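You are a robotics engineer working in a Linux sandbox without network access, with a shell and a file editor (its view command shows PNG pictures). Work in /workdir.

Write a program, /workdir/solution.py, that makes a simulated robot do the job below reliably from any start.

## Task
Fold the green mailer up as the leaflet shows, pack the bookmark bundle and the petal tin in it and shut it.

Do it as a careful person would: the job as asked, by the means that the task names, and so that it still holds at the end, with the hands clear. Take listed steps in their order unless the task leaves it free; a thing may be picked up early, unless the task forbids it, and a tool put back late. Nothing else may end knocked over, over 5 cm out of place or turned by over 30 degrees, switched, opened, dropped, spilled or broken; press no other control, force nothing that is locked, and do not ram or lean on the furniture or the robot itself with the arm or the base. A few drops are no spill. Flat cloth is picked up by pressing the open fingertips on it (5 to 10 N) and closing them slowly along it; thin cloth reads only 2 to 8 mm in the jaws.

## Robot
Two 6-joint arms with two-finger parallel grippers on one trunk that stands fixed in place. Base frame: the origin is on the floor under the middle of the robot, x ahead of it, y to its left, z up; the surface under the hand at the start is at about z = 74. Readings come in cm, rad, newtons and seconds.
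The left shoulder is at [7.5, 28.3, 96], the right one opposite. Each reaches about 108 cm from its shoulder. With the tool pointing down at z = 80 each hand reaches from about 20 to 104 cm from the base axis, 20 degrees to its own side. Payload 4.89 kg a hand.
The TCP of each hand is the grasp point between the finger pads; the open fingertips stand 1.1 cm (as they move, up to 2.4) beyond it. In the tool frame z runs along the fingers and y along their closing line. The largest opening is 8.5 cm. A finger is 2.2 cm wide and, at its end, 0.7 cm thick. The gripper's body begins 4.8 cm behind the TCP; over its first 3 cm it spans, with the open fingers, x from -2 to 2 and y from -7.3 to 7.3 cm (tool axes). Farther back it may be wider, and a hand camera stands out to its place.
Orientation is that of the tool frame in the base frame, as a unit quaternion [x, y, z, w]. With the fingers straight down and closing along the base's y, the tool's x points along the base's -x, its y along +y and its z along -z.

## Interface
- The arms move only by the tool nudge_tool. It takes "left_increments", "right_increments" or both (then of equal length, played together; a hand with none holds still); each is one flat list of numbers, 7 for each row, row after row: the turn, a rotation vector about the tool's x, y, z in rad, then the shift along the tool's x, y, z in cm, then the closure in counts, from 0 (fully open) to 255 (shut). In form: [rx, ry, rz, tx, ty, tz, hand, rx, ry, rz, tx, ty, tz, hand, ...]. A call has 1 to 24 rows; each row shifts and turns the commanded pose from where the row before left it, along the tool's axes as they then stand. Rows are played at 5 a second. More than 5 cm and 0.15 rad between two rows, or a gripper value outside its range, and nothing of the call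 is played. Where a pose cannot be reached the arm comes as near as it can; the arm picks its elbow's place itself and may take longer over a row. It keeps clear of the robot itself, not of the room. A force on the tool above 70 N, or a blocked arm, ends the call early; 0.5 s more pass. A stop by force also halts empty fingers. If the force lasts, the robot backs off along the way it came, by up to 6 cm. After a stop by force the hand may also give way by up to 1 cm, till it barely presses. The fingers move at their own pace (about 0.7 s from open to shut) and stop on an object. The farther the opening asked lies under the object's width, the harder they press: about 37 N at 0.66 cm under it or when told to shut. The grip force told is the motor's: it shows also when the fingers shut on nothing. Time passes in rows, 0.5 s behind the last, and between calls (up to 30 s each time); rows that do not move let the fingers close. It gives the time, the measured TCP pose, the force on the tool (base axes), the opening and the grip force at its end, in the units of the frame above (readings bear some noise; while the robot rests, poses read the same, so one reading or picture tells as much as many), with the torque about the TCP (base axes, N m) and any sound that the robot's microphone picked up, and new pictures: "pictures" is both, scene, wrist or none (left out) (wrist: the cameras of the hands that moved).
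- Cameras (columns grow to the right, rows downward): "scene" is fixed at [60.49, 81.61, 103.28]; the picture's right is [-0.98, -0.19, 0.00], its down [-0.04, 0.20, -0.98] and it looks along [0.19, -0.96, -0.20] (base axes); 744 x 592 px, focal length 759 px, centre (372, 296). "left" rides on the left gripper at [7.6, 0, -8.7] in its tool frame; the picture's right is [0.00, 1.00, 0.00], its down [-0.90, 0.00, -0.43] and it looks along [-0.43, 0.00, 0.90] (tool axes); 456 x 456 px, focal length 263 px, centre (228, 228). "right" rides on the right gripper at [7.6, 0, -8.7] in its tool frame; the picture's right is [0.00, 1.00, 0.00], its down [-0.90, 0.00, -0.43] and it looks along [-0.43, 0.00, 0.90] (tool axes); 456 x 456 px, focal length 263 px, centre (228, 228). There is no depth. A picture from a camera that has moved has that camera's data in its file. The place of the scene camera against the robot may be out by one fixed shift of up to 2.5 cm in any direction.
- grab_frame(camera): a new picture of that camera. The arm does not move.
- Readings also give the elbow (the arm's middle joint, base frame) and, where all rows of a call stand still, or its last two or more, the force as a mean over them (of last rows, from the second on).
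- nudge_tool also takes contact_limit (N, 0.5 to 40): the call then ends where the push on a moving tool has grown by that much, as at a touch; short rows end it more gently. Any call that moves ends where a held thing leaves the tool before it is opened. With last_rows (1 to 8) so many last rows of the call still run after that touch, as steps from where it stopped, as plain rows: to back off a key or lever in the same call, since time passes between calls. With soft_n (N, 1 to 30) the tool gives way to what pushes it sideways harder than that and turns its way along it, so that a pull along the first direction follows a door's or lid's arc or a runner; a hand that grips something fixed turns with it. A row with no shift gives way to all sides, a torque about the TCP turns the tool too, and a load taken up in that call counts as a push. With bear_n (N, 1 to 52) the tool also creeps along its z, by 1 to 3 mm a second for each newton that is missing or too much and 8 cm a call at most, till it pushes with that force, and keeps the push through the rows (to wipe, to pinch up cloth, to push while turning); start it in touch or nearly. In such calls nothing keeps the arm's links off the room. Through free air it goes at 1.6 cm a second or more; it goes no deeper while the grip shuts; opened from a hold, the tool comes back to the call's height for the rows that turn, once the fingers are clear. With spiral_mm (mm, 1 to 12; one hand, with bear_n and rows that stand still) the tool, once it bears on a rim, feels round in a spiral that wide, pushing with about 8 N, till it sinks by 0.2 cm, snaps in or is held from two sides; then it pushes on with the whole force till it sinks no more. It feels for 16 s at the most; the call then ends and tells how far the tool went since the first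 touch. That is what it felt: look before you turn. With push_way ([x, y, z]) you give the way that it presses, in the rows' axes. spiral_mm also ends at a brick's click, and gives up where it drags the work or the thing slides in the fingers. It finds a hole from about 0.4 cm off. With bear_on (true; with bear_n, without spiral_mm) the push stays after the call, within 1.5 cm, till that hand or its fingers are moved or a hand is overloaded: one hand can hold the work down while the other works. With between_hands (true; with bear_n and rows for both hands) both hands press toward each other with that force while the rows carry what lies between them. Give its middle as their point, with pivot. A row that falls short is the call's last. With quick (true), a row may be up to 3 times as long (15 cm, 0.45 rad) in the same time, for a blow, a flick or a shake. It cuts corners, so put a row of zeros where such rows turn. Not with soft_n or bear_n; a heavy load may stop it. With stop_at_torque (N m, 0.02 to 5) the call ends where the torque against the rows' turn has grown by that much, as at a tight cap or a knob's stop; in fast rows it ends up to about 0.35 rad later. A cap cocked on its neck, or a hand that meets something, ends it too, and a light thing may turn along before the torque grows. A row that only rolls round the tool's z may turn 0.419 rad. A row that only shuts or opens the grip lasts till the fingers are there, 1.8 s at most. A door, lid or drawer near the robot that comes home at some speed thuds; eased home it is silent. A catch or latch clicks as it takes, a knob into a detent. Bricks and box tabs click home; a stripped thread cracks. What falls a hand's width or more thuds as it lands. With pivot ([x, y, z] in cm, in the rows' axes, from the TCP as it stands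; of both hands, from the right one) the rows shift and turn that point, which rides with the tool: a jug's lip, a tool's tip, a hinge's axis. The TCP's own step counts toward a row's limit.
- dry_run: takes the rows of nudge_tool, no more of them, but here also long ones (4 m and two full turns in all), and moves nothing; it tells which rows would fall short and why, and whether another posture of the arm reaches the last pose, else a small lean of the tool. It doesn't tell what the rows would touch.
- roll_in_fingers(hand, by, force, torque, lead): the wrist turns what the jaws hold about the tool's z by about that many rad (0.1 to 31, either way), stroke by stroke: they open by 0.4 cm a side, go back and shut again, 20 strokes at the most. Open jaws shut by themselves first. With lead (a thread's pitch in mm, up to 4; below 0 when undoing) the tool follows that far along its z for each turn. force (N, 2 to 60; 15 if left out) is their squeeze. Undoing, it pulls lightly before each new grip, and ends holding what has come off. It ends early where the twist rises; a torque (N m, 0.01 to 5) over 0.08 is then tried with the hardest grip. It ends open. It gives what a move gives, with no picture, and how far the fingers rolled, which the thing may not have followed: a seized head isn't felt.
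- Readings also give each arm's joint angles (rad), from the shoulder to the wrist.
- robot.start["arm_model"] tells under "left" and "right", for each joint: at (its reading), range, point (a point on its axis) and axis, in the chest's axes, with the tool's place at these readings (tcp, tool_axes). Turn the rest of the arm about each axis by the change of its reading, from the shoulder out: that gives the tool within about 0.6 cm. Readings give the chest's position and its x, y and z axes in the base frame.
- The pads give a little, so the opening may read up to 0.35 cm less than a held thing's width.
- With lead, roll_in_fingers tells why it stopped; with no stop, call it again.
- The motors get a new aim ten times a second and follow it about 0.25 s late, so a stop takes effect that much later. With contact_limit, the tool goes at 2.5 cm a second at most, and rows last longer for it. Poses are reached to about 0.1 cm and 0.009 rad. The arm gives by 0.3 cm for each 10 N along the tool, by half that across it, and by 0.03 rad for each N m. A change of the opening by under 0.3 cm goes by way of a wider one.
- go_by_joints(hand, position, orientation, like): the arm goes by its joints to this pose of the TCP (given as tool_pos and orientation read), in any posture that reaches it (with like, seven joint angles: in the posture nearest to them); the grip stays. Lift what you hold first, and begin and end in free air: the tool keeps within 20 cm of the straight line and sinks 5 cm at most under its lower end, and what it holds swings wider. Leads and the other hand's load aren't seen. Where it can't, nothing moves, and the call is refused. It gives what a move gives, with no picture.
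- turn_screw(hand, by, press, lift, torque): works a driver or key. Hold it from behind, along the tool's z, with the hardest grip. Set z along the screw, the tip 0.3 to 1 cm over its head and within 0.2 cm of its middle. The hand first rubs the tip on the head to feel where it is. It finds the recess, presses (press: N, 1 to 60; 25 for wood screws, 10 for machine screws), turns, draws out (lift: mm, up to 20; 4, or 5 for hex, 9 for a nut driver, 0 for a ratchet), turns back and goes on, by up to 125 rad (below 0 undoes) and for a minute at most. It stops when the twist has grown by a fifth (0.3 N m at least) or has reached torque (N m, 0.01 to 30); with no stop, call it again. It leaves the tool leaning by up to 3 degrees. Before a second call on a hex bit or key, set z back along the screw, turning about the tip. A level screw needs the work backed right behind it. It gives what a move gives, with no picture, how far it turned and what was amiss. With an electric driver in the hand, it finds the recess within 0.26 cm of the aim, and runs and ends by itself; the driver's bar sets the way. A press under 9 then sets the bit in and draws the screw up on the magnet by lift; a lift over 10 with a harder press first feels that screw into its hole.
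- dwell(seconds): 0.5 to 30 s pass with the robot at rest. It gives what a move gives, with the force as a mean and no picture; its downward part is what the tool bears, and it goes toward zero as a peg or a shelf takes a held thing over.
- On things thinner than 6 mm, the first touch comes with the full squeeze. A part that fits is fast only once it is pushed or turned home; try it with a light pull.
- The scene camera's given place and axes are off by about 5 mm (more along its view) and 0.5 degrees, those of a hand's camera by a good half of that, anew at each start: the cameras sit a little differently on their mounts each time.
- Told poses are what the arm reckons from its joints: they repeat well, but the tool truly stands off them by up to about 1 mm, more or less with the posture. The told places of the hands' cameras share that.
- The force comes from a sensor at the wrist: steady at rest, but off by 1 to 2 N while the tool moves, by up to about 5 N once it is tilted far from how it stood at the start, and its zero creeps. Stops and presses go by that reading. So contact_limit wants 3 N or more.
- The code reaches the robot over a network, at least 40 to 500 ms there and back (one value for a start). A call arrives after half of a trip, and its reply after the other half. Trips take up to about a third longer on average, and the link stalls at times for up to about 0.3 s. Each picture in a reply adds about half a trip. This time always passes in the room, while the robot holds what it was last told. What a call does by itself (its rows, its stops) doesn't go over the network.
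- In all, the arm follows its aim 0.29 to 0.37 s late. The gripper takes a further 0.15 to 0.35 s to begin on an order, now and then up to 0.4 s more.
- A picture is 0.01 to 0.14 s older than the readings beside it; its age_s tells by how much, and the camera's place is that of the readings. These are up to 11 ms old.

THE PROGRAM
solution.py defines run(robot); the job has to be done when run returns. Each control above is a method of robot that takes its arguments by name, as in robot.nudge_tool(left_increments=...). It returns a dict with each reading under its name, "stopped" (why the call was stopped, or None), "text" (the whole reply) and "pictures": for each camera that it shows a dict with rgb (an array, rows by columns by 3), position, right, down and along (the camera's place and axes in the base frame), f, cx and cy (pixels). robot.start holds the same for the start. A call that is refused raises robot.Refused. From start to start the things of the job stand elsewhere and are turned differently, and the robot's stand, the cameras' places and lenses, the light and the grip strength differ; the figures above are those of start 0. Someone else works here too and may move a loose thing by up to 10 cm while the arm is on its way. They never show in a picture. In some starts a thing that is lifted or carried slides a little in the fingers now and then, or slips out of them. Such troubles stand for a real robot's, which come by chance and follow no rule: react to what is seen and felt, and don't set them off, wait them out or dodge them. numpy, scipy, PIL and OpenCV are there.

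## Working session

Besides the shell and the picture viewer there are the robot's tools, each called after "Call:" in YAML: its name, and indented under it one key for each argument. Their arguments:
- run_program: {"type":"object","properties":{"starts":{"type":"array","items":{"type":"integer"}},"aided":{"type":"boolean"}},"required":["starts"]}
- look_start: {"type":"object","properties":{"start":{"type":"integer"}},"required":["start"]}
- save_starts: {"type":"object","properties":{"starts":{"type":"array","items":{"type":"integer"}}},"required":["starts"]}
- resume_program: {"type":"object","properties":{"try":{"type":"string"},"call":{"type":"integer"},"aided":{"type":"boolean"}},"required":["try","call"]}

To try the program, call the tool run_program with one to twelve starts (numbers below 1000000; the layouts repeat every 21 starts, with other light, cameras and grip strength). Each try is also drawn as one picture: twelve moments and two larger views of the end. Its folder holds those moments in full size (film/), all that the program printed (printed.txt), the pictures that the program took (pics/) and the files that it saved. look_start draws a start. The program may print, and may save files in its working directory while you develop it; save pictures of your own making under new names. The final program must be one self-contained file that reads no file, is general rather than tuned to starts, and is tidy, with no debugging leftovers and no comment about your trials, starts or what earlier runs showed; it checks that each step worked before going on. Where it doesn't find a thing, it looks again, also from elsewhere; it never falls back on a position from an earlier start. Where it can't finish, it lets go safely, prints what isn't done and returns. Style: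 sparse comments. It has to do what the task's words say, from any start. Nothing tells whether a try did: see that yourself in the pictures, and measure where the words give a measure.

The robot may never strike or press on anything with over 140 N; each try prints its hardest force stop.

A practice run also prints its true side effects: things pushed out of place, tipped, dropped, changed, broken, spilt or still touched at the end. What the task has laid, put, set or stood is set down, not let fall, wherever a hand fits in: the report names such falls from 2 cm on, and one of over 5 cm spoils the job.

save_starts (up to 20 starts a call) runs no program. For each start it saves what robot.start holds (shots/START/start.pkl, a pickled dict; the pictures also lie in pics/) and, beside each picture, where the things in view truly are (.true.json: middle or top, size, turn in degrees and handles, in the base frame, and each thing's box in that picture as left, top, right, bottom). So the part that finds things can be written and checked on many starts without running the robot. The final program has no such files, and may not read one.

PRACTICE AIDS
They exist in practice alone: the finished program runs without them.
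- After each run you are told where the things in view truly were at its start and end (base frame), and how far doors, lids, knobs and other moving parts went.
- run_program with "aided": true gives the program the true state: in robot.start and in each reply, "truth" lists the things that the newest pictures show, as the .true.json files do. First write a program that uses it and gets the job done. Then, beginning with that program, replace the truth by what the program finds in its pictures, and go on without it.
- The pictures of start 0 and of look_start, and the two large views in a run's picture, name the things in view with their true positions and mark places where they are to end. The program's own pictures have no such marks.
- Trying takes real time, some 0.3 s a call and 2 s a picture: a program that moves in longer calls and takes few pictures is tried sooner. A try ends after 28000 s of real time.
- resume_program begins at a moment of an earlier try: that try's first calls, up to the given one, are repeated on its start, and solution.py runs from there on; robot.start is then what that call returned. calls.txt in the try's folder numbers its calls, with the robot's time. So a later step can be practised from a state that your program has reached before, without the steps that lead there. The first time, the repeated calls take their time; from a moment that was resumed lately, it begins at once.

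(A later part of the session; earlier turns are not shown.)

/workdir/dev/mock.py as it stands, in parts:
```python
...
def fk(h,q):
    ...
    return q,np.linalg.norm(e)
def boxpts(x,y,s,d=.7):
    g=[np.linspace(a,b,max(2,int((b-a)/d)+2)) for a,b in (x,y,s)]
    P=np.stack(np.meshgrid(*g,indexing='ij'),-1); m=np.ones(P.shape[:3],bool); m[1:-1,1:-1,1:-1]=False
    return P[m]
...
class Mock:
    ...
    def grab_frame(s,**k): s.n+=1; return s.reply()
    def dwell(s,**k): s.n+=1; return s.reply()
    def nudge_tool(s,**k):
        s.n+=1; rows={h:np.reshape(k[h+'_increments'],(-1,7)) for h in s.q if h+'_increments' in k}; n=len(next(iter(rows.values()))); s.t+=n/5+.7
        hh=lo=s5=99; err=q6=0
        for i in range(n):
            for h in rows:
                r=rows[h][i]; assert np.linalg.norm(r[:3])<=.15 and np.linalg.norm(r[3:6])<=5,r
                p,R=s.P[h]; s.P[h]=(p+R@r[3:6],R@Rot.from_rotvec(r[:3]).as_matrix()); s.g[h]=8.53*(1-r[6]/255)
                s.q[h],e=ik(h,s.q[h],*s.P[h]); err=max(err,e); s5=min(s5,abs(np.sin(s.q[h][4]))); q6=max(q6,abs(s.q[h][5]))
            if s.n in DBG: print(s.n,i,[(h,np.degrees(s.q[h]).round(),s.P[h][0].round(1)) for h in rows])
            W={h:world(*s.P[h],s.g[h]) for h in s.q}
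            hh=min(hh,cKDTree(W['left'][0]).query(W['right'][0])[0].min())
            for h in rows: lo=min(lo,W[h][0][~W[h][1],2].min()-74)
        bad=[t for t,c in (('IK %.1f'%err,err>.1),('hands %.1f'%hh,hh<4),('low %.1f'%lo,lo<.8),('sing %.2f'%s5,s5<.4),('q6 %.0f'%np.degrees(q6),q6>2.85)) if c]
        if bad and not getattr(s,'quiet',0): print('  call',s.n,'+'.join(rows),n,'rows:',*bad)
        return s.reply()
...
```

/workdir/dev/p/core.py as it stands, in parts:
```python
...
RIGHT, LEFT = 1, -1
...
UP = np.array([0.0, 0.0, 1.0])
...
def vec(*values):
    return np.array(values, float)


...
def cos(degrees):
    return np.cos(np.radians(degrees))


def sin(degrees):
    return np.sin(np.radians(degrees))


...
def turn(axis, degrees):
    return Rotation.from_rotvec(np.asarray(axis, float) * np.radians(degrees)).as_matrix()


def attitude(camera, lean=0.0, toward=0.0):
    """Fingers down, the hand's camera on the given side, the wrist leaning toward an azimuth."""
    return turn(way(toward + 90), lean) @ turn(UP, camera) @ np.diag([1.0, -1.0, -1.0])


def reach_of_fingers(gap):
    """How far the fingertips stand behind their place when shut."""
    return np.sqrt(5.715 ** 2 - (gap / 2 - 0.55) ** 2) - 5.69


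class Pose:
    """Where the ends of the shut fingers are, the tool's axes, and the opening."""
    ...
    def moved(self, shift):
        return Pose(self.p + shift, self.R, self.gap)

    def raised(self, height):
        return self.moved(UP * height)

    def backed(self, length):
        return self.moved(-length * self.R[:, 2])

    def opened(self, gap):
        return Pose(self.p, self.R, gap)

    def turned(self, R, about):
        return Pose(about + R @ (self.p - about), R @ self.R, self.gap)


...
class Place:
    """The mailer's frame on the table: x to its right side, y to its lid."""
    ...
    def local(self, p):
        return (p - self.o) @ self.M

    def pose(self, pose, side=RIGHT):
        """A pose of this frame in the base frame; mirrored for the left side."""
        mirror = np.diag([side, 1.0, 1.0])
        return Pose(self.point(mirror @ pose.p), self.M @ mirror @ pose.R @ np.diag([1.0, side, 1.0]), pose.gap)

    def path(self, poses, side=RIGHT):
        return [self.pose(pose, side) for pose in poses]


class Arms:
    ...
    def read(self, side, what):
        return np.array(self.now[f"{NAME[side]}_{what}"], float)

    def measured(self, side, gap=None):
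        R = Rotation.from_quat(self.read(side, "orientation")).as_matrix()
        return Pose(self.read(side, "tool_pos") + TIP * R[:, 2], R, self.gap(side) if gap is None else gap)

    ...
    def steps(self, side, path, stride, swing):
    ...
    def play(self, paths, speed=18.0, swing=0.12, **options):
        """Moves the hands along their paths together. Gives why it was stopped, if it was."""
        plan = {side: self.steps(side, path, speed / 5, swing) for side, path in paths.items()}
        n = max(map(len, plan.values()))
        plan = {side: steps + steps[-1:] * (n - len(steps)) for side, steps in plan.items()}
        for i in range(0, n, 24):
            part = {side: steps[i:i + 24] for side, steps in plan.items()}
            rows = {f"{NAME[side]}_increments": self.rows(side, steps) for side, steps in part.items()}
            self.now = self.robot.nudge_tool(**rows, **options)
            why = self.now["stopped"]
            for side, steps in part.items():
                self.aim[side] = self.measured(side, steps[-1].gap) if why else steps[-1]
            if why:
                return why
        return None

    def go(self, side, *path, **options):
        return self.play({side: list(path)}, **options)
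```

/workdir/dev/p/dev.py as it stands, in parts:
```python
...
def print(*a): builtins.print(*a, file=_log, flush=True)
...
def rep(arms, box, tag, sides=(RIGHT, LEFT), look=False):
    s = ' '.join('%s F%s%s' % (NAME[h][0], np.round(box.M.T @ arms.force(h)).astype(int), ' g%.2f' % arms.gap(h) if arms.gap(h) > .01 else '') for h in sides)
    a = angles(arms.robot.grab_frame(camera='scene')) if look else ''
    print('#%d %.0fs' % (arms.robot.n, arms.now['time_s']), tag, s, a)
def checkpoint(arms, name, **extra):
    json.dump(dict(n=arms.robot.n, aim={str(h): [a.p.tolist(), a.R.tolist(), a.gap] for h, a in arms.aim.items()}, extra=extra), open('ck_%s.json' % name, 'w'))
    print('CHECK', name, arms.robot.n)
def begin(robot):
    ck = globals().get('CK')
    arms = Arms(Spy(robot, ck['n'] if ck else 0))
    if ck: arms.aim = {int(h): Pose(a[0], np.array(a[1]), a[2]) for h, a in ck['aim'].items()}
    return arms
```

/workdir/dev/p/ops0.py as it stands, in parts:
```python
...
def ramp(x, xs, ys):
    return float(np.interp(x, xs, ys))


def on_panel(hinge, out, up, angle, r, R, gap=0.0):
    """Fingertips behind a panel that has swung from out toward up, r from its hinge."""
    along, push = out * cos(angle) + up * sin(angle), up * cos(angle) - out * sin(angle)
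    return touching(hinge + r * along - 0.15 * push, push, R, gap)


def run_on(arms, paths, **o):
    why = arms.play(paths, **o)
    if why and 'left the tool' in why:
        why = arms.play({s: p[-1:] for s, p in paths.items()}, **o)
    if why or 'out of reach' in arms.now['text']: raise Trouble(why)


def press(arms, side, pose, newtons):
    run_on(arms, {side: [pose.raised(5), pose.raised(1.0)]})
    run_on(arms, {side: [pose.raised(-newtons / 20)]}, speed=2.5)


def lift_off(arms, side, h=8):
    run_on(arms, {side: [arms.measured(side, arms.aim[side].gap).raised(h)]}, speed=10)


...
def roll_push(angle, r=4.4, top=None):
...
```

```bash
cd /workdir; dev/last
```

```text
[8.98 -0.5 1.58] [-8.62 -0.39 2.55] [8.97 -0.38 1.81] 29.9 36.0
#135 269s up .3 r F[1 -1 15] g0.92 l F[4 1 5] g1.85 M 69.7 -0.1 0.0 -90 t0 | BW=87 FW=86 LFE=89 LIW=82 LOW=89 LWT=84 RFE=90 RIW=99 ROW=90 RWT=81
#137 271s up .6 r F[2 -1 13] g0.92 l F[-2 0 3] g0.92 M 69.7 -0.2 0.0 -90 t0 | BW=87 FW=86 LFE=90 LIW=111 LOW=90 LWT=69 RFE=90 RIW=99 ROW=90 RWT=81
#139 273s roll 4 r F[2 0 14] g0.92 l F[3 2 4] g1.06 M 69.7 -0.2 0.0 -90 t0 | BW=87 FW=86 LFE=90 LIW=111 LOW=90 LWT=69 RFE=90 RIW=99 ROW=90 RWT=81
#141 274s roll 8 r F[1 -2 12] g0.92 l F[5 3 6] g1.19 M 69.7 -0.2 0.0 -90 t0 | BW=87 FW=86 LFE=90 LIW=112 LOW=90 LWT=64 RFE=90 RIW=99 ROW=90 RWT=81
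#143 276s back r F[2 -1 14] g0.92 l F[-4 1 8] g0.92 M 69.7 -0.1 0.0 -90 t0 | BW=87 FW=86 LFE=90 LIW=108 LOW=90 LWT=72 RFE=90 RIW=99 ROW=90 RWT=81
CHECK S2 145
```

```bash
cd /workdir; grep -rh "commanded pose" runs/*/log.txt runs/*/printed.txt | cut -c1-250 | sort | uniq -c | sort -rn | head; cat > tmp/e.py <<'EOF'


def run(robot):
    arms = begin(robot)
    try:
        box = Place(69.7, -0.2, -90)
        clamp = roll_push(180).opened(0)
        for name, p in (('dn 0', clamp), ('dn .4', clamp.raised(-.4)), ('dn .8', clamp.raised(-.8)), ('loose', clamp.raised(-.5).opened(1.1)), ('tight', clamp.raised(-.5))):
            run_on(arms, {LEFT: box.path([p, p], LEFT)}, speed=4, swing=.04)
            if name == 'dn .4': print(arms.now['text']); print(arms.now.keys())
            rep(arms, box, name, look=True)
        run_on(arms, {LEFT: box.path([clamp.raised(-.5).opened(1.6)]*3, LEFT)}, speed=4, swing=.04)
        rep(arms, box, 'open', look=True)
        print(box.local(arms.measured(LEFT).p))
        checkpoint(arms, 'S2')
    except Trouble as t:
        print('TROUBLE', t)
EOF
cd dev; ./mk "core dev ops0" tmp/e.py 031 S2
```

```text
      1   #91 NOTE stopped in row 5 (right hand): the held thing left the tool; the commanded pose is now the measured one
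      1   #89 NOTE stopped in row 5 (right hand): the held thing left the tool; the commanded pose is now the measured one
      1   #114 NOTE stopped in row 4 (left hand): the held thing left the tool; the commanded pose is now the measured one
      1   #107 NOTE stopped in row 5 (right hand): the held thing left the tool; the commanded pose is now the measured one
      1    NOTE ['stops so far: 1, the hardest at 70 N', 'stopped in row 5 (left hand): the held thing left the tool; the commanded pose is now the measured one']
      1    NOTE ['stops so far: 1, the hardest at 70 N', 'stopped in row 5 (left hand): the force on the tool passed its limit at 70 N (the readings are from after the stop); the commanded pose is now the measured one']
      1    NOTE ['stopped in row 5 (left hand): the held thing left the tool; the commanded pose is now the measured one']
      1    NOTE ['stopped in row 3 (left hand): the held thing left the tool; the commanded pose is now the measured one']
      1    NOTE ["stopped in row 8 (left hand): the force on the tool changed by as much as was asked; the commanded pose now lies on the row's line, as far along as the tool got"]
      1    NOTE ["stopped in row 7 (right hand): the force on the tool changed by as much as was asked; the commanded pose now lies on the row's line, as far along as the tool got"]
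resume 031_start4 145
```

Call:
resume_program:
  try: "031_start4"
  call: 145
  aided: true

```text
start 4: the program ran to its end; ended at 286 s after 12 calls; force stops 0; side effects: gift mailer right side is still touched; gift mailer right inner is still touched; picture: runs/032_start4/film.png
truly, at the start (base frame, cm): green mailer middle [71.0, -3.9, 74.1], turned -75.0 degrees; bookmark bundle middle [91.1, 27.3, 74.8], turned -129.0 degrees; green mailer inside top [71.4, -3.8, 74.3], turned -75.0 degrees; petal tin middle [95.1, -18.8, 74.9], turned -4.0 degrees; green mailer right front ear middle [65.9, -17.2, 74.1], turned to -0.0 degrees (shut 90.0, open 0.0); green mailer front wall middle [62.7, -6.2, 74.1], turned to 0.0 degrees (shut 90.0, open 0.0); green mailer right outer wall middle [74.2, -15.8, 74.1], turned to -0.0 degrees (shut 90.0, open 0.0); green mailer right wall top middle [75.0, -18.9, 74.1], turned to 0.0 degrees (shut 90.0, open 0.0); green mailer right inner wall middle [75.9, -21.9, 74.1], turned to 0.0 degrees (shut 90.0, open 0.0); green mailer right back ear middle [82.1, -12.8, 74.1], turned to 0.0 degrees (shut 90.0, open 0.0); green mailer left front ear middle [59.8, 4.9, 74.1], turned to -0.0 degrees (shut 90.0, open 0.0); green mailer back wall middle [79.2, -1.7, 74.1], turned to -0.0 degrees (shut 90.0, open 0.0); green mailer left inner wall middle [66.1, 14.1, 74.1], turned to 0.0 degrees (shut 90.0, open 0.0); green mailer left outer wall middle [67.7, 7.9, 74.1], turned to -0.0 degrees (shut 90.0, open 0.0); green mailer left wall top middle [66.9, 11.0, 74.1], turned to 0.0 degrees (shut 90.0, open 0.0); green mailer left back ear middle [76.1, 9.3, 74.1], turned to 0.0 degrees (shut 90.0,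 open 0.0)
truly, at the end (base frame, cm): green mailer middle [69.7, -0.2, 74.1], turned -90.0 degrees; bookmark bundle middle [91.1, 27.3, 74.8], turned -129.0 degrees; green mailer inside top [70.1, -0.2, 74.3], turned -90.0 degrees; petal tin middle [95.1, -18.8, 74.9], turned -4.0 degrees; green mailer left inner wall middle [69.8, 8.5, 77.2], turned to 101.8 degrees (shut 90.0, open 0.0); green mailer right inner wall middle [69.7, -8.9, 77.2], turned to 99.3 degrees (shut 90.0, open 0.0); green mailer left outer wall middle [69.8, 9.2, 77.1], turned to 89.6 degrees (shut 90.0, open 0.0); green mailer right outer wall middle [69.7, -9.5, 77.1], turned to 90.0 degrees (shut 90.0, open 0.0); green mailer right wall top middle [69.7, -9.2, 80.0], turned to 81.2 degrees (shut 90.0, open 0.0); green mailer left wall top middle [69.8, 8.8, 80.0], turned to 77.3 degrees (shut 90.0, open 0.0); green mailer left front ear middle [66.4, 8.8, 77.1], turned to 89.5 degrees (shut 90.0, open 0.0); green mailer right front ear middle [66.4, -9.2, 77.1], turned to 89.6 degrees (shut 90.0, open 0.0); green mailer front wall middle [63.9, -0.2, 77.0], turned to 86.1 degrees (shut 90.0, open 0.0); green mailer left lid wing middle [76.0, 10.1, 85.5], turned to 0.1 degrees (shut 90.0, open 0.0); green mailer back wall middle [75.5, -0.2, 77.1], turned to 87.1 degrees (shut 90.0, open 0.0); green mailer lid middle [75.9, -0.2, 85.4], turned to 0.1 degrees (shut 90.0, open 0.0)
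truly, parts that move: green mailer right front ear turns from 90 (shut) to 0 (open) degrees: -0 at the start, -0 to 89.8 on the way, 89.6 at the end; green mailer front wall turns from 90 (shut) to 0 (open) degrees: 0 at the start, 0 to 86.2 on the way, 86.1 at the end; green mailer right outer wall turns from 90 (shut) to 0 (open) degrees: -0 at the start, -0 to 90.2 on the way, 90 at the end; green mailer right wall top turns from 90 (shut) to 0 (open) degrees: 0 at the start, 0 to 81.2 on the way, 81.2 at the end; green mailer right inner wall turns from 90 (shut) to 0 (open) degrees: 0 at the start, 0 to 99.4 on the way, 99.3 at the end; green mailer right back ear turns from 90 (shut) to 0 (open) degrees: 0 at the start, 0 to 0 on the way, 0 at the end; green mailer left front ear turns from 90 (shut) to 0 (open) degrees: -0 at the start, -0 to 89.8 on the way, 89.5 at the end; green mailer back wall turns from 90 (shut) to 0 (open) degrees: -0 at the start, -0 to 87.2 on the way, 87.1 at the end
```

```bash
cd /workdir; dev/last 600
```

```text
#147 278s dn 0 r F[2 0 13] g0.92 l F[-4 0 14] g0.92 M 69.7 -0.2 0.0 -90 t0 | BW=87 FW=86 LFE=90 LIW=108 LOW=90 LWT=72 RFE=90 RIW=99 ROW=90 RWT=81
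time_s: 278.8
left_tool_pos: [68.91, 8.83, 79.04]
left_orientation: [0.001, 0.996, 0.002, 0.085]
left_wrist_force: [-3.5, 5.6, 24.2]
left_moment: [0.32, 0.44, -0.01]
left_finger_gap: 0.92
left_grasp_force: 36.3
left_joint angles: [0.314, 0.714, 0.0, 1.611, 2.487, 1.627, 0.309]
left_elbow: [32.3, 32.7, 128.11]
right_tool_pos: [68.93, -9.17, 78.12]
right_orientation: [0.001, 0.997, -0.002, 0.082]
right_wrist_force: [0.4, -1.8, 10.5]
right_moment: [0.15, -0.6, 0.04]
right_finger_gap: 0.92
right_grasp_force: 35.8
right_joint angles: [0.309, 0.728, 0.0, 1.614, 2.498, 1.623, 0.307]
right_elbow: [32.67, -32.69, 127.71]
left joints allow a turn about the tool's z of: [3.316, -2.618]
chest position: [-0.07, -0.0, 96.01]
chest axes: [[1.0, 0.0, 0.0009], [0.0, 1.0, -0.0001], [-0.0009, 0.0001, 1.0]]
dict_keys(['stopped', 'text', 'time_s', 'left_tool_pos', 'left_orientation', 'left_wrist_force', 'left_moment', 'left_finger_gap', 'left_grasp_force', 'left_joint angles', 'left_elbow', 'right_tool_pos', 'right_orientation', 'right_wrist_force', 'right_moment', 'right_finger_gap', 'right_grasp_force', 'right_joint angles', 'right_elbow', "left joints allow a turn about the tool's z of", 'chest position', 'chest axes', 'truth', 'pictures'])
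#149 279s dn .4 r F[2 0 10] g0.92 l F[-6 -3 24] g0.92 M 69.7 -0.2 0.0 -90 t0 | BW=87 FW=86 LFE=90 LIW=108 LOW=90 LWT=72 RFE=90 RIW=99 ROW=90 RWT=81
#151 280s dn .8 r F[2 2 10] g0.92 l F[-7 -5 30] g0.92 M 69.7 -0.2 0.0 -90 t0 | BW=87 FW=86 LFE=90 LIW=108 LOW=90 LWT=72 RFE=90 RIW=99 ROW=90 RWT=81
#153 282s loose r F[2 0 12] g0.92 l F[-2 0 0] g1.16 M 69.7 -0.2 0.1 -90 t0 | BW=87 FW=86 LFE=90 LIW=103 LOW=90 LWT=76 RFE=90 RIW=99 ROW=90 RWT=81
#155 284s tight r F[2 0 12] g0.92 l F[-3 0 0] g0.92 M 69.7 -0.2 0.1 -90 t0 | BW=87 FW=86 LFE=90 LIW=103 LOW=90 LWT=77 RFE=90 RIW=99 ROW=90 RWT=81
#157 285s open r F[3 -2 14] g0.92 l F[0 0 0] g1.58 M 69.7 -0.2 0.1 -90 t0 | BW=87 FW=86 LFE=90 LIW=102 LOW=90 LWT=77 RFE=90 RIW=99 ROW=90 RWT=81
[-8.93 -0.45 1.6]
CHECK S2 157
```

```bash
cd /workdir; python3 - <<'EOF'
import re
p='dev/p/core.py'; s=open(p).read()
old=s[s.index('            why = self.now["stopped"]'):s.index('        return None\n\n    def go')]
new='''            why = self.now["stopped"]
            self.aim.update({side: steps[-1] for side, steps in part.items()})
            if why:
                self.aim = {side: self.measured(side, aim.gap) for side, aim in self.aim.items()}
                return why
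'''
open(p,'w').write(s.replace(old,new))
EOF
cat > tmp/e.py <<'EOF'


def run(robot):
    arms = begin(robot)
    try:
        box = Place(69.7, -0.2, -90)
        arms.aim[LEFT] = arms.measured(LEFT, 1.6)
        clamp = roll_push(180).opened(0)
        top = Pose(vec(8.9, -0.5, 6.2), clamp.R)
        run_on(arms, {LEFT: box.path([clamp.opened(2.0), top.raised(1.5).opened(2.0), top.raised(1.2), top.raised(1.2)], LEFT)}, speed=10)
        rep(arms, box, 'over', look=True)
        for d in (0, .4, .8):
            run_on(arms, {LEFT: box.path([top.raised(-d)], LEFT)}, speed=3)
            rep(arms, box, 'press %.1f' % d, look=True)
        run_on(arms, {RIGHT: box.path([clamp.opened(2.0), top.raised(1.5).opened(2.0), top.raised(1.2), top.raised(1.2)], RIGHT)}, speed=10)
        run_on(arms, {RIGHT: box.path([top.raised(-.6)], RIGHT)}, speed=3)
        rep(arms, box, 'both', look=True)
        run_on(arms, {s: box.path([top.raised(8)], s) for s in (LEFT, RIGHT)}, speed=10)
        rep(arms, box, 'free', look=True)
        arms.robot.grab_frame(camera='left'); arms.robot.grab_frame(camera='right')
        checkpoint(arms, 'BOX')
    except Trouble as t:
        print('TROUBLE', t)
EOF
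cd dev; ./mk "core dev ops0" tmp/e.py 032 S2
```

```text
resume 032_start4 157
```

Call:
resume_program:
  try: "032_start4"
  call: 157
  aided: true

```text
start 4: the program ran to its end; ended at 297 s after 15 calls; force stops 0; side effects: none; picture: runs/033_start4/film.png
truly, at the start (base frame, cm): green mailer middle [71.0, -3.9, 74.1], turned -75.0 degrees; bookmark bundle middle [91.1, 27.3, 74.8], turned -129.0 degrees; green mailer inside top [71.4, -3.8, 74.3], turned -75.0 degrees; petal tin middle [95.1, -18.8, 74.9], turned -4.0 degrees; green mailer right front ear middle [65.9, -17.2, 74.1], turned to -0.0 degrees (shut 90.0, open 0.0); green mailer front wall middle [62.7, -6.2, 74.1], turned to 0.0 degrees (shut 90.0, open 0.0); green mailer right outer wall middle [74.2, -15.8, 74.1], turned to -0.0 degrees (shut 90.0, open 0.0); green mailer right wall top middle [75.0, -18.9, 74.1], turned to 0.0 degrees (shut 90.0, open 0.0); green mailer right inner wall middle [75.9, -21.9, 74.1], turned to 0.0 degrees (shut 90.0, open 0.0); green mailer right back ear middle [82.1, -12.8, 74.1], turned to 0.0 degrees (shut 90.0, open 0.0); green mailer left front ear middle [59.8, 4.9, 74.1], turned to -0.0 degrees (shut 90.0, open 0.0); green mailer back wall middle [79.2, -1.7, 74.1], turned to -0.0 degrees (shut 90.0, open 0.0); green mailer left inner wall middle [66.1, 14.1, 74.1], turned to 0.0 degrees (shut 90.0, open 0.0); green mailer left outer wall middle [67.7, 7.9, 74.1], turned to -0.0 degrees (shut 90.0, open 0.0); green mailer left wall top middle [66.9, 11.0, 74.1], turned to 0.0 degrees (shut 90.0, open 0.0); green mailer left back ear middle [76.1, 9.3, 74.1], turned to 0.0 degrees (shut 90.0, open 0.0)
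truly, at the end (base frame, cm): green mailer middle [69.7, -0.1, 74.1], turned -90.0 degrees; bookmark bundle middle [91.1, 27.3, 74.8], turned -129.0 degrees; green mailer inside top [70.1, -0.1, 74.3], turned -90.0 degrees; petal tin middle [95.1, -18.8, 74.9], turned -4.0 degrees; green mailer right lid wing middle [75.9, -10.5, 85.5], turned to 0.1 degrees (shut 90.0, open 0.0); green mailer left lid wing middle [76.0, 10.2, 85.5], turned to 0.1 degrees (shut 90.0, open 0.0); green mailer left wall top middle [69.8, 8.9, 80.0], turned to 85.7 degrees (shut 90.0, open 0.0); green mailer right wall top middle [69.7, -9.1, 80.0], turned to 83.0 degrees (shut 90.0, open 0.0); green mailer tuck flap middle [76.3, -0.1, 93.4], turned to 0.5 degrees (shut 90.0, open 0.0); green mailer lid middle [76.0, -0.1, 85.4], turned to 0.1 degrees (shut 90.0, open 0.0); green mailer left inner wall middle [69.8, 8.5, 77.2], turned to 93.6 degrees (shut 90.0, open 0.0); green mailer left outer wall middle [69.8, 9.2, 77.1], turned to 89.5 degrees (shut 90.0, open 0.0); green mailer right inner wall middle [69.7, -8.8, 77.2], turned to 96.3 degrees (shut 90.0, open 0.0); green mailer right outer wall middle [69.7, -9.5, 77.1], turned to 89.5 degrees (shut 90.0, open 0.0); green mailer left front ear middle [66.4, 8.9, 77.1], turned to 89.5 degrees (shut 90.0, open 0.0); green mailer right front ear middle [66.4, -9.1, 77.1], turned to 89.5 degrees (shut 90.0, open 0.0)
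truly, parts that move: green mailer right front ear turns from 90 (shut) to 0 (open) degrees: -0 at the start, -0 to 89.8 on the way, 89.5 at the end; green mailer front wall turns from 90 (shut) to 0 (open) degrees: 0 at the start, 0 to 86.1 on the way, 86.1 at the end; green mailer right outer wall turns from 90 (shut) to 0 (open) degrees: -0 at the start, -0 to 90.2 on the way, 89.5 at the end; green mailer right wall top turns from 90 (shut) to 0 (open) degrees: 0 at the start, 0 to 83 on the way, 83 at the end; green mailer right inner wall turns from 90 (shut) to 0 (open) degrees: 0 at the start, 0 to 99.4 on the way, 96.3 at the end; green mailer right back ear turns from 90 (shut) to 0 (open) degrees: 0 at the start, 0 to 89.6 on the way, 89.5 at the end; green mailer left front ear turns from 90 (shut) to 0 (open) degrees: -0 at the start, -0 to 89.8 on the way, 89.5 at the end; green mailer back wall turns from 90 (shut) to 0 (open) degrees: -0 at the start, -0 to 87.2 on the way, 87.1 at the end
```

```bash
cd /workdir; dev/last 600; ls runs/033*/pics
```

```text
#159 288s over r F[2 -1 12] g0.92 l F[0 0 0] M 69.7 -0.2 0.0 -90 t0 | BW=87 FW=86 LFE=90 LIW=102 LOW=90 LWT=77 RBE=90 RFE=90 RIW=99 ROW=90 RWT=81
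 #160 NOTE heard: click, click
#161 290s press 0.0 r F[3 -1 12] g0.92 l F[2 -2 5] M 69.7 -0.2 0.0 -90 t0 | BW=87 FW=86 LFE=90 LIW=99 LOW=90 LWT=80 RBE=90 RFE=90 RIW=99 ROW=90 RWT=81
#163 291s press 0.4 r F[2 0 12] g0.92 l F[1 -4 11] M 69.7 -0.2 0.0 -90 t0 | BW=87 FW=86 LFE=90 LIW=99 LOW=90 LWT=80 RBE=90 RFE=90 RIW=99 ROW=90 RWT=81
#165 292s press 0.8 r F[2 0 11] g0.92 l F[1 -4 19] M 69.7 -0.2 0.0 -90 t0 | BW=87 FW=86 LFE=90 LIW=95 LOW=90 LWT=85 RBE=90 RFE=90 RIW=99 ROW=90 RWT=81
#168 295s both r F[2 -3 14] l F[1 -3 19] M 69.8 -0.2 0.0 -90 t0 | FW=86 LFE=90 LIW=95 LOW=90 LWT=86 RBE=90 RFE=90 RIW=96 ROW=90 RWT=83
#170 297s free r F[1 0 0] l F[0 0 0] M 69.7 -0.1 0.0 -90 t0 | LFE=90 LIW=94 LOW=90 LWT=86 RFE=90 RIW=96 ROW=90 RWT=83
CHECK BOX 172
196_scene.json
196_scene.png
198_scene.json
198_scene.png
200_scene.json
200_scene.png
202_scene.json
202_scene.png
204_scene.json
204_scene.png
207_scene.json
207_scene.png
209_scene.json
209_scene.png
210_left.json
210_left.png
211_right.json
211_right.png
```

```bash
cd /workdir; python3 - <<'EOF'
import cv2,numpy as np
d='runs/033_start4/pics/'
a=cv2.imread(d+'209_scene.png')[150:500,230:580]; a=cv2.resize(a,(456,456))
cv2.imwrite('tmp/a.png',np.hstack([a,cv2.imread(d+'210_left.png'),cv2.imread(d+'211_right.png')]))
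EOF
```

```text
(no output)
```

View /workdir/tmp/a.png

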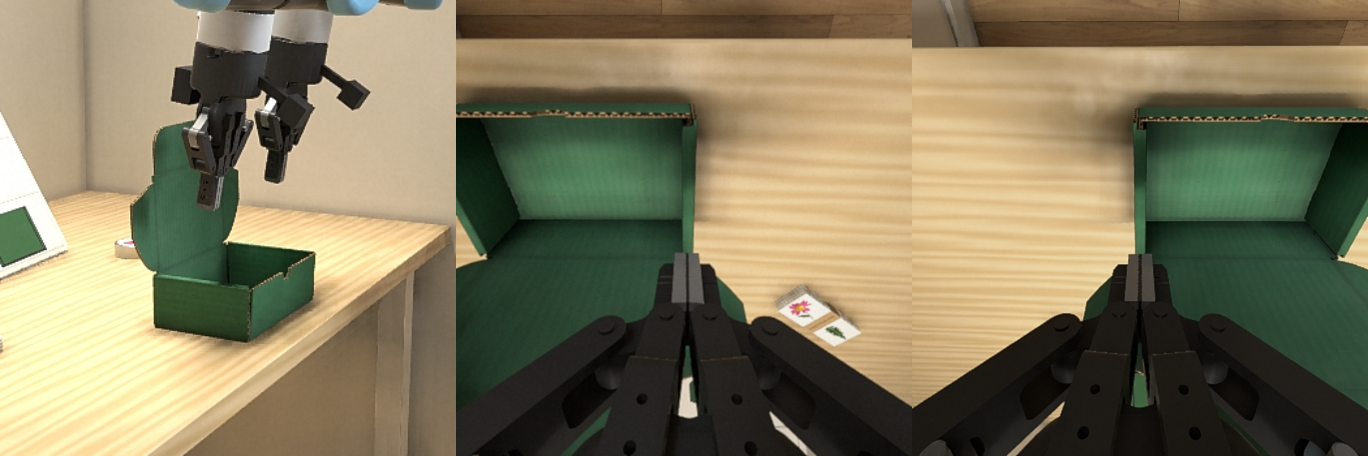

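```bash
cd /workdir; cat >> dev/p/ops0.py <<'EOF'


LID_HINGE = vec(0, 5.95, 5.94)
LID = 10.92


def lid_axes(angle):
    return vec(0, -sin(angle), cos(angle)), vec(0, -cos(angle), -sin(angle))


def wall_grip(gap):
    return Pose(vec(8.98, -2.5, 2.2), attitude(-90, 18, -90), gap)


def grab_wall(arms, box, side):
    run_on(arms, {side: box.path([wall_grip(2.8).backed(8)], side)})
    run_on(arms, {side: box.path([wall_grip(2.8), wall_grip(0), wall_grip(0).raised(-.4)], side)}, speed=10)


def drop_wall(arms, box, side):
    run_on(arms, {side: box.path([wall_grip(0), wall_grip(2.8), wall_grip(2.8), wall_grip(2.8).backed(8)], side)}, speed=10)


def wing_push(a):
    along, inward = lid_axes(-3)
    R = attitude(-90, 25, ramp(a, (0, 60, 170), (15, 0, -80)))
    return on_panel(LID_HINGE + 8.2 * X + 5.8 * along, X, inward, a, 3.7, R)


def fold_wing(arms, box, side, top=175):
    start = wing_push(-25)
    run_on(arms, {side: box.path([start.moved(vec(5, -8, 4)), start.moved(vec(5, 0, 2)), start], side)})
    for a0, a1 in ((-25, 90), (90, 150), (150, top)):
        run_on(arms, {side: box.path([wing_push(a) for a in np.linspace(a0, a1, int((a1 - a0) / 8) + 2)], side)})
        rep(arms, box, 'wing %d' % a1, look=True)
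    run_on(arms, {side: box.path([wing_push(a) for a in np.linspace(top, 75, 9)] + [wing_push(75).moved(vec(3, -8, 2))], side)})
    rep(arms, box, 'wing free', look=True)


def tuck_grip(angle, gap):
    along, _ = lid_axes(-3)
    return Pose(LID_HINGE + X + LID * along + 2.0 * UP, attitude(0, 35, 0), gap).turned(turn(X, angle - 3), LID_HINGE + LID * along)


def fold_tuck(arms, box, side, top=110):
    run_on(arms, {side: box.path([tuck_grip(0, 3.5).moved(vec(8, -9, 3)), tuck_grip(0, 3.5).moved(vec(5, -4, 6)), tuck_grip(0, 3.5).moved(vec(3, 0, 6))], side)})
    run_on(arms, {side: box.path([tuck_grip(0, 3.5), tuck_grip(0, 0), tuck_grip(0, 0)], side)}, speed=10)
    rep(arms, box, 'tuck held', look=True)
    run_on(arms, {side: box.path([tuck_grip(a, 0) for a in np.linspace(0, top, 17)], side)})
    rep(arms, box, 'tuck top', look=True)
    run_on(arms, {side: box.path([tuck_grip(a, 0) for a in np.linspace(top, 65, 8)] + [tuck_grip(65, 3), tuck_grip(65, 3), tuck_grip(65, 3).backed(7)], side)})
    rep(arms, box, 'tuck free', look=True)


def corner_grip(lid, tuck, lean, gap=4.4):
    along, inward = lid_axes(lid)
    down, behind = lid_axes(lid + tuck)
    across = vec(0, cos(lean), sin(lean))
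    b = (0.15 * cos(tuck) - 0.15 + gap * cos(lid - lean)) / sin(tuck)
    front = LID_HINGE + 2 * X + LID * along + b * down - 0.15 * behind
    R = attitude(0, lean, -90)
    return Pose(front + across * gap / 2 - R[:, 2] * reach_of_fingers(gap), R, gap)


def lid_push(lid):
    return corner_grip(lid, ramp(lid, (0, 55, 66, 74, 90), (105, 108, 108, 100, 90)), ramp(lid, (20, 55, 63, 74, 90), (0, 22, 22, 10, 0)))


def wall_press():
    R = attitude(0, 15, 0)
    return Pose(vec(9.47, -2.5, 6.15) + 0.5 * R[:, 0], R)
EOF
cat > tmp/e.py <<'EOF'


def run(robot):
    arms = begin(robot)
    try:
        box = Place(69.7, -0.15, -90)
        grab_wall(arms, box, LEFT)
        fold_wing(arms, box, RIGHT)
        grab_wall(arms, box, RIGHT)
        drop_wall(arms, box, LEFT)
        fold_wing(arms, box, LEFT)
        checkpoint(arms, 'W')
        fold_tuck(arms, box, LEFT)
        checkpoint(arms, 'TK')
    except Trouble as t:
        print('TROUBLE', t)
EOF
cd dev; ./mk "core dev ops0" tmp/e.py 033 BOX; python3 mock.py 69.7 -0.2 -90
```

```text
resume 033_start4 172
calls 202 time 51
```

Call:
resume_program:
  try: "033_start4"
  call: 172
  aided: true

```text
start 4: the program ran to its end; ended at 350 s after 27 calls; force stops 0; side effects: gift mailer flap is still touched; gift mailer right side is still touched; gift mailer right inner is still touched; picture: runs/034_start4/film.png
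truly, at the start (base frame, cm): green mailer middle [71.0, -3.9, 74.1], turned -75.0 degrees; bookmark bundle middle [91.1, 27.3, 74.8], turned -129.0 degrees; green mailer inside top [71.4, -3.8, 74.3], turned -75.0 degrees; petal tin middle [95.1, -18.8, 74.9], turned -4.0 degrees; green mailer right front ear middle [65.9, -17.2, 74.1], turned to -0.0 degrees (shut 90.0, open 0.0); green mailer front wall middle [62.7, -6.2, 74.1], turned to 0.0 degrees (shut 90.0, open 0.0); green mailer right outer wall middle [74.2, -15.8, 74.1], turned to -0.0 degrees (shut 90.0, open 0.0); green mailer right wall top middle [75.0, -18.9, 74.1], turned to 0.0 degrees (shut 90.0, open 0.0); green mailer right inner wall middle [75.9, -21.9, 74.1], turned to 0.0 degrees (shut 90.0, open 0.0); green mailer right back ear middle [82.1, -12.8, 74.1], turned to 0.0 degrees (shut 90.0, open 0.0); green mailer left front ear middle [59.8, 4.9, 74.1], turned to -0.0 degrees (shut 90.0, open 0.0); green mailer back wall middle [79.2, -1.7, 74.1], turned to -0.0 degrees (shut 90.0, open 0.0); green mailer left inner wall middle [66.1, 14.1, 74.1], turned to 0.0 degrees (shut 90.0, open 0.0); green mailer left outer wall middle [67.7, 7.9, 74.1], turned to -0.0 degrees (shut 90.0, open 0.0); green mailer left wall top middle [66.9, 11.0, 74.1], turned to 0.0 degrees (shut 90.0, open 0.0); green mailer left back ear middle [76.1, 9.3, 74.1], turned to 0.0 degrees (shut 90.0, open 0.0)
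truly, at the end (base frame, cm): green mailer middle [70.2, -0.1, 74.2], turned -90.0 degrees; bookmark bundle middle [91.1, 27.3, 74.8], turned -129.0 degrees; green mailer inside top [70.6, -0.1, 74.4], turned -90.0 degrees; petal tin middle [95.1, -18.8, 74.9], turned -4.0 degrees; green mailer right front ear middle [66.8, -9.1, 77.1], turned to 89.6 degrees (shut 90.0, open 0.0); green mailer tuck flap middle [73.7, -0.2, 90.9], turned to 94.2 degrees (shut 90.0, open 0.0); green mailer right inner wall middle [70.2, -8.8, 77.2], turned to 96.8 degrees (shut 90.0, open 0.0); green mailer right outer wall middle [70.2, -9.5, 77.1], turned to 90.0 degrees (shut 90.0, open 0.0); green mailer right wall top middle [70.1, -9.1, 80.0], turned to 83.7 degrees (shut 90.0, open 0.0); green mailer lid middle [76.1, -0.2, 85.6], turned to -0.8 degrees (shut 90.0, open 0.0); green mailer left lid wing middle [74.0, 8.0, 85.7], turned to 91.3 degrees (shut 90.0, open 0.0); green mailer front wall middle [64.4, -0.1, 77.1], turned to 86.0 degrees (shut 90.0, open 0.0); green mailer left wall top middle [70.2, 8.9, 80.1], turned to 84.6 degrees (shut 90.0, open 0.0); green mailer back wall middle [75.9, -0.1, 77.2], turned to 88.9 degrees (shut 90.0, open 0.0); green mailer left inner wall middle [70.2, 8.5, 77.3], turned to 94.6 degrees (shut 90.0, open 0.0); green mailer left outer wall middle [70.3, 9.2, 77.2], turned to 89.5 degrees (shut 90.0, open 0.0)
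truly, parts that move: green mailer right front ear turns from 90 (shut) to 0 (open) degrees: -0 at the start, -0 to 89.9 on the way, 89.6 at the end; green mailer front wall turns from 90 (shut) to 0 (open) degrees: 0 at the start, 0 to 86.1 on the way, 86 at the end; green mailer right outer wall turns from 90 (shut) to 0 (open) degrees: -0 at the start, -0 to 90.4 on the way, 90 at the end; green mailer right wall top turns from 90 (shut) to 0 (open) degrees: 0 at the start, 0 to 83.7 on the way, 83.7 at the end; green mailer right inner wall turns from 90 (shut) to 0 (open) degrees: 0 at the start, 0 to 99.3 on the way, 96.8 at the end; green mailer right back ear turns from 90 (shut) to 0 (open) degrees: 0 at the start, 0 to 89.8 on the way, 89.6 at the end; green mailer left front ear turns from 90 (shut) to 0 (open) degrees: -0 at the start, -0 to 90 on the way, 89.5 at the end; green mailer back wall turns from 90 (shut) to 0 (open) degrees: -0 at the start, -0 to 89 on the way, 88.9 at the end
```

```bash
cd /workdir; dev/last 600 | sed -E 's/ (L|R)(FE|BE|IW|OW|WT)=[0-9]+//g'
```

```text
#177 308s wing 90 r F[3 2 -2] l F[-2 -1 7] g0.96 M 69.7 -0.3 0.2 -90 t1 | FW=86 lid=9 RLW=83
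#179 311s wing 150 r F[4 0 -1] l F[-1 0 7] g0.96 M 69.9 -0.2 0.2 -89 t1 | FW=86 lid=-3 RLW=145
#181 312s wing 175 r F[3 0 -1] l F[-1 1 7] g0.96 M 70.0 -0.2 0.2 -89 t1 | BW=89 FW=86 lid=-5 RLW=169
#183 316s wing free r F[1 1 -1] l F[0 1 7] g0.96 M 69.9 -0.2 0.1 -89 t0 | BW=89 FW=86 RLW=88
#189 330s wing 90 r F[3 0 8] g0.96 l F[-2 2 0] M 69.9 -0.1 0.2 -89 t1 | FW=86 LLW=82 lid=8 RLW=88
#191 332s wing 150 r F[3 0 8] g0.96 l F[-2 0 1] M 70.1 -0.2 0.1 -90 t1 | FW=86 LLW=144 lid=-3 RLW=88
#193 335s wing 175 r F[3 1 8] g0.96 l F[0 0 1] M 70.1 -0.2 0.1 -91 t0 | FW=86 LLW=169 lid=-4 RLW=88
#195 338s wing free r F[3 2 7] g0.96 l F[-1 1 0] M 70.1 -0.2 0.1 -90 t0 | BW=89 FW=86 LLW=91 RLW=88
CHECK W 195
#198 346s tuck held r F[1 0 8] g0.96 l F[-1 0 0] g0.26 M 70.1 -0.2 0.1 -90 t0 | BW=89 FW=86 LLW=91 RLW=88
 #199 NOTE the left forearm leant on something, up to 45 N / stops so far: 1 / stopped in row 17 (left hand): the arm was blocked (forearm on something outside); the commanded pose is now the measured one
TROUBLE stopped in row 17 (left hand): the arm was blocked (forearm on something outside); the commanded pose is now the measured one
```

View /workdir/runs/034_start4/film.png

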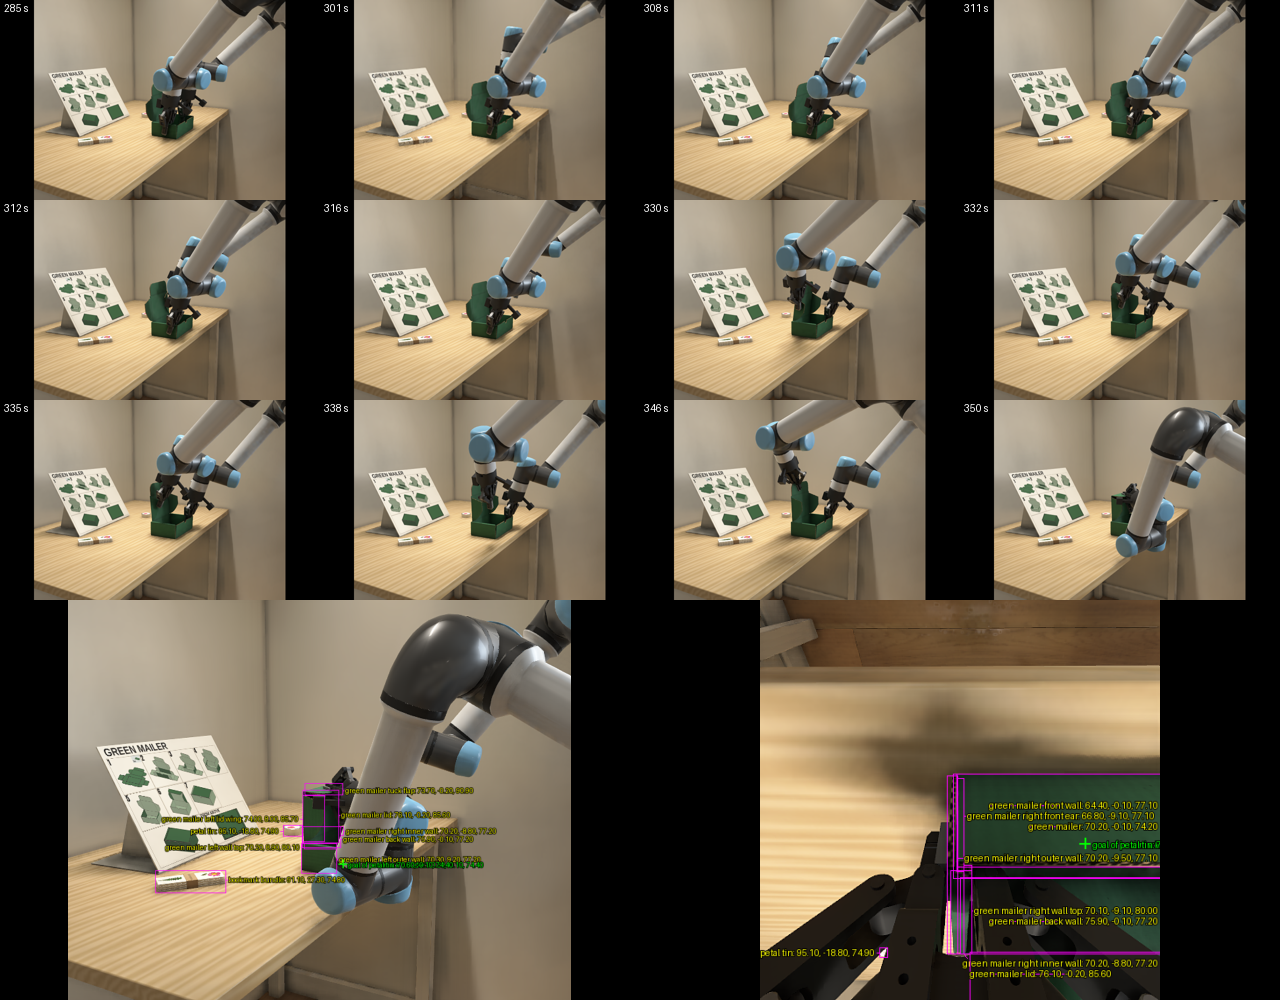

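```bash
cd /workdir; python3 - <<'EOF'
p='dev/mock.py'; s=open(p).read()
s=s.replace("hh=lo=s5=99;","hh=lo=s5=wz=99;")
s=s.replace("q6=max(q6,abs(s.q[h][5]))","q6=max(q6,abs(s.q[h][5])); wz=min(wz,wrist_low(h,s.q[h]))")
s=s.replace("('low %.1f'%lo,lo<.8),","('low %.1f'%lo,lo<.8),('wrist %.1f'%wz,wz<10),")
s=s.replace("def boxpts","def wrist_low(h,q):\n    p,R,J,O=fk(h,q); return min(O[3][2],(p-24.2*R[:,2])[2])-74\ndef boxpts")
open(p,'w').write(s)
p='dev/p/ops0.py'; s=open(p).read()
s=s.replace("attitude(0, 35, 0), gap).turned(turn(X, angle - 3)","attitude(0, 20, 0), gap).turned(turn(X, angle - 3)").replace("def fold_tuck(arms, box, side, top=110)","def fold_tuck(arms, box, side, top=82)")
s=s.replace("np.linspace(top, 65, 8)] + [tuck_grip(65, 3), tuck_grip(65, 3), tuck_grip(65, 3).backed(7)]","np.linspace(top, 50, 6)] + [tuck_grip(50, 3), tuck_grip(50, 3), tuck_grip(50, 3).backed(7)]")
s=s.replace("lean, gap=4.4):","lean, gap=4.1):")
s+='''

def tuck_push(tuck):
    end = lid_push(-3)
    corner = LID_HINGE + LID * lid_axes(-3)[0]
    tip = end.p - Y * (end.gap / 2 + 0.3)
    return end.moved(corner + turn(X, tuck - 105) @ (tip - corner) - tip)


def shut_lid(arms, box, side):
    run_on(arms, {side: box.path([tuck_push(30).raised(4), tuck_push(30)], side)})
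    run_on(arms, {side: box.path([tuck_push(a) for a in np.linspace(30, 105, 10)], side)}, speed=8)
    rep(arms, box, 'corner', look=True)
    for a0, a1 in ((-3, 20), (20, 30), (30, 45), (45, 58), (58, 66), (66, 74), (74, 90)):
        run_on(arms, {side: box.path([lid_push(a) for a in np.linspace(a0, a1, int((a1 - a0) / 3) + 1)], side)}, speed=8)
        rep(arms, box, 'lid %d' % a1, look=True)
'''
open(p,'w').write(s)
EOF
cat > tmp/e.py <<'EOF'


def run(robot):
    arms = begin(robot)
    try:
        box = Place(70.1, -0.15, -90)
        fold_tuck(arms, box, LEFT)
        run_on(arms, {LEFT: [arms.aim[LEFT].raised(8)]})
        drop_wall(arms, box, RIGHT)
        press(arms, RIGHT, box.pose(wall_press(), RIGHT), 18)
        rep(arms, box, 'pressed', look=True)
        checkpoint(arms, 'TK')
        shut_lid(arms, box, LEFT)
        checkpoint(arms, 'SHUT')
        lift_off(arms, LEFT, 10)
        rep(arms, box, 'let go', look=True)
        lift_off(arms, RIGHT, 10)
        arms.robot.dwell(seconds=3)
        rep(arms, box, 'free', look=True)
    except Trouble as t:
        print('TROUBLE', t)
EOF
cd dev; ./mk "core dev ops0" tmp/e.py 034 W; python3 mock.py 69.7 -0.2 -90
```

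```text
resume 034_start4 195
  call 217 left 5 rows: hands 3.8
  call 219 left 3 rows: hands 3.6
  call 221 left 3 rows: hands 3.4
  call 223 left 6 rows: hands 3.2
  call 225 left 5 rows: hands 3.5
  call 227 right 5 rows: hands 3.2
calls 229 time 42
```

Call:
resume_program:
  try: "034_start4"
  call: 195
  aided: true

```text
start 4: the program ran to its end; ended at 390 s after 34 calls; force stops 0; side effects: none; picture: runs/035_start4/film.png
truly, at the start (base frame, cm): green mailer middle [71.0, -3.9, 74.1], turned -75.0 degrees; bookmark bundle middle [91.1, 27.3, 74.8], turned -129.0 degrees; green mailer inside top [71.4, -3.8, 74.3], turned -75.0 degrees; petal tin middle [95.1, -18.8, 74.9], turned -4.0 degrees; green mailer right front ear middle [65.9, -17.2, 74.1], turned to -0.0 degrees (shut 90.0, open 0.0); green mailer front wall middle [62.7, -6.2, 74.1], turned to 0.0 degrees (shut 90.0, open 0.0); green mailer right outer wall middle [74.2, -15.8, 74.1], turned to -0.0 degrees (shut 90.0, open 0.0); green mailer right wall top middle [75.0, -18.9, 74.1], turned to 0.0 degrees (shut 90.0, open 0.0); green mailer right inner wall middle [75.9, -21.9, 74.1], turned to 0.0 degrees (shut 90.0, open 0.0); green mailer right back ear middle [82.1, -12.8, 74.1], turned to 0.0 degrees (shut 90.0, open 0.0); green mailer left front ear middle [59.8, 4.9, 74.1], turned to -0.0 degrees (shut 90.0, open 0.0); green mailer back wall middle [79.2, -1.7, 74.1], turned to -0.0 degrees (shut 90.0, open 0.0); green mailer left inner wall middle [66.1, 14.1, 74.1], turned to 0.0 degrees (shut 90.0, open 0.0); green mailer left outer wall middle [67.7, 7.9, 74.1], turned to -0.0 degrees (shut 90.0, open 0.0); green mailer left wall top middle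 [66.9, 11.0, 74.1], turned to 0.0 degrees (shut 90.0, open 0.0); green mailer left back ear middle [76.1, 9.3, 74.1], turned to 0.0 degrees (shut 90.0, open 0.0)
truly, at the end (base frame, cm): green mailer middle [70.5, -0.2, 74.1], turned -90.0 degrees; bookmark bundle middle [91.1, 27.3, 74.8], turned -129.0 degrees; green mailer inside top [70.9, -0.2, 74.3], turned -90.0 degrees; petal tin middle [95.1, -18.8, 74.9], turned -4.0 degrees; green mailer right wall top middle [70.5, -9.2, 80.0], turned to 83.8 degrees (shut 90.0, open 0.0); green mailer lid middle [70.9, -0.2, 80.0], turned to 91.3 degrees (shut 90.0, open 0.0); green mailer left wall top middle [70.6, 8.9, 80.0], turned to 84.6 degrees (shut 90.0, open 0.0); green mailer right lid wing middle [70.7, -8.4, 77.9], turned to 88.8 degrees (shut 90.0, open 0.0); green mailer tuck flap middle [65.3, -0.1, 77.5], turned to 87.4 degrees (shut 90.0, open 0.0); green mailer right inner wall middle [70.5, -8.8, 77.2], turned to 95.5 degrees (shut 90.0, open 0.0); green mailer right outer wall middle [70.5, -9.5, 77.1], turned to 89.5 degrees (shut 90.0, open 0.0); green mailer front wall middle [64.7, -0.1, 77.0], turned to 85.7 degrees (shut 90.0, open 0.0); green mailer left lid wing middle [70.8, 8.0, 77.9], turned to 91.3 degrees (shut 90.0, open 0.0); green mailer right back ear middle [73.7, -9.2, 77.0], turned to 89.5 degrees (shut 90.0, open 0.0); green mailer left front ear middle [67.2, 8.9, 77.1], turned to 89.5 degrees (shut 90.0, open 0.0); green mailer left inner wall middle [70.6, 8.5, 77.2], turned to 94.6 degrees (shut 90.0, open 0.0)
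truly, parts that move: green mailer right front ear turns from 90 (shut) to 0 (open) degrees: -0 at the start, -0 to 89.9 on the way, 89.5 at the end; green mailer front wall turns from 90 (shut) to 0 (open) degrees: 0 at the start, 0 to 86.1 on the way, 85.7 at the end; green mailer right outer wall turns from 90 (shut) to 0 (open) degrees: -0 at the start, -0 to 90.4 on the way, 89.5 at the end; green mailer right wall top turns from 90 (shut) to 0 (open) degrees: 0 at the start, 0 to 83.8 on the way, 83.8 at the end; green mailer right inner wall turns from 90 (shut) to 0 (open) degrees: 0 at the start, 0 to 97 on the way, 95.5 at the end; green mailer right back ear turns from 90 (shut) to 0 (open) degrees: 0 at the start, 0 to 89.8 on the way, 89.5 at the end; green mailer left front ear turns from 90 (shut) to 0 (open) degrees: -0 at the start, -0 to 90 on the way, 89.5 at the end; green mailer back wall turns from 90 (shut) to 0 (open) degrees: -0 at the start, -0 to 89 on the way, 88 at the end
```

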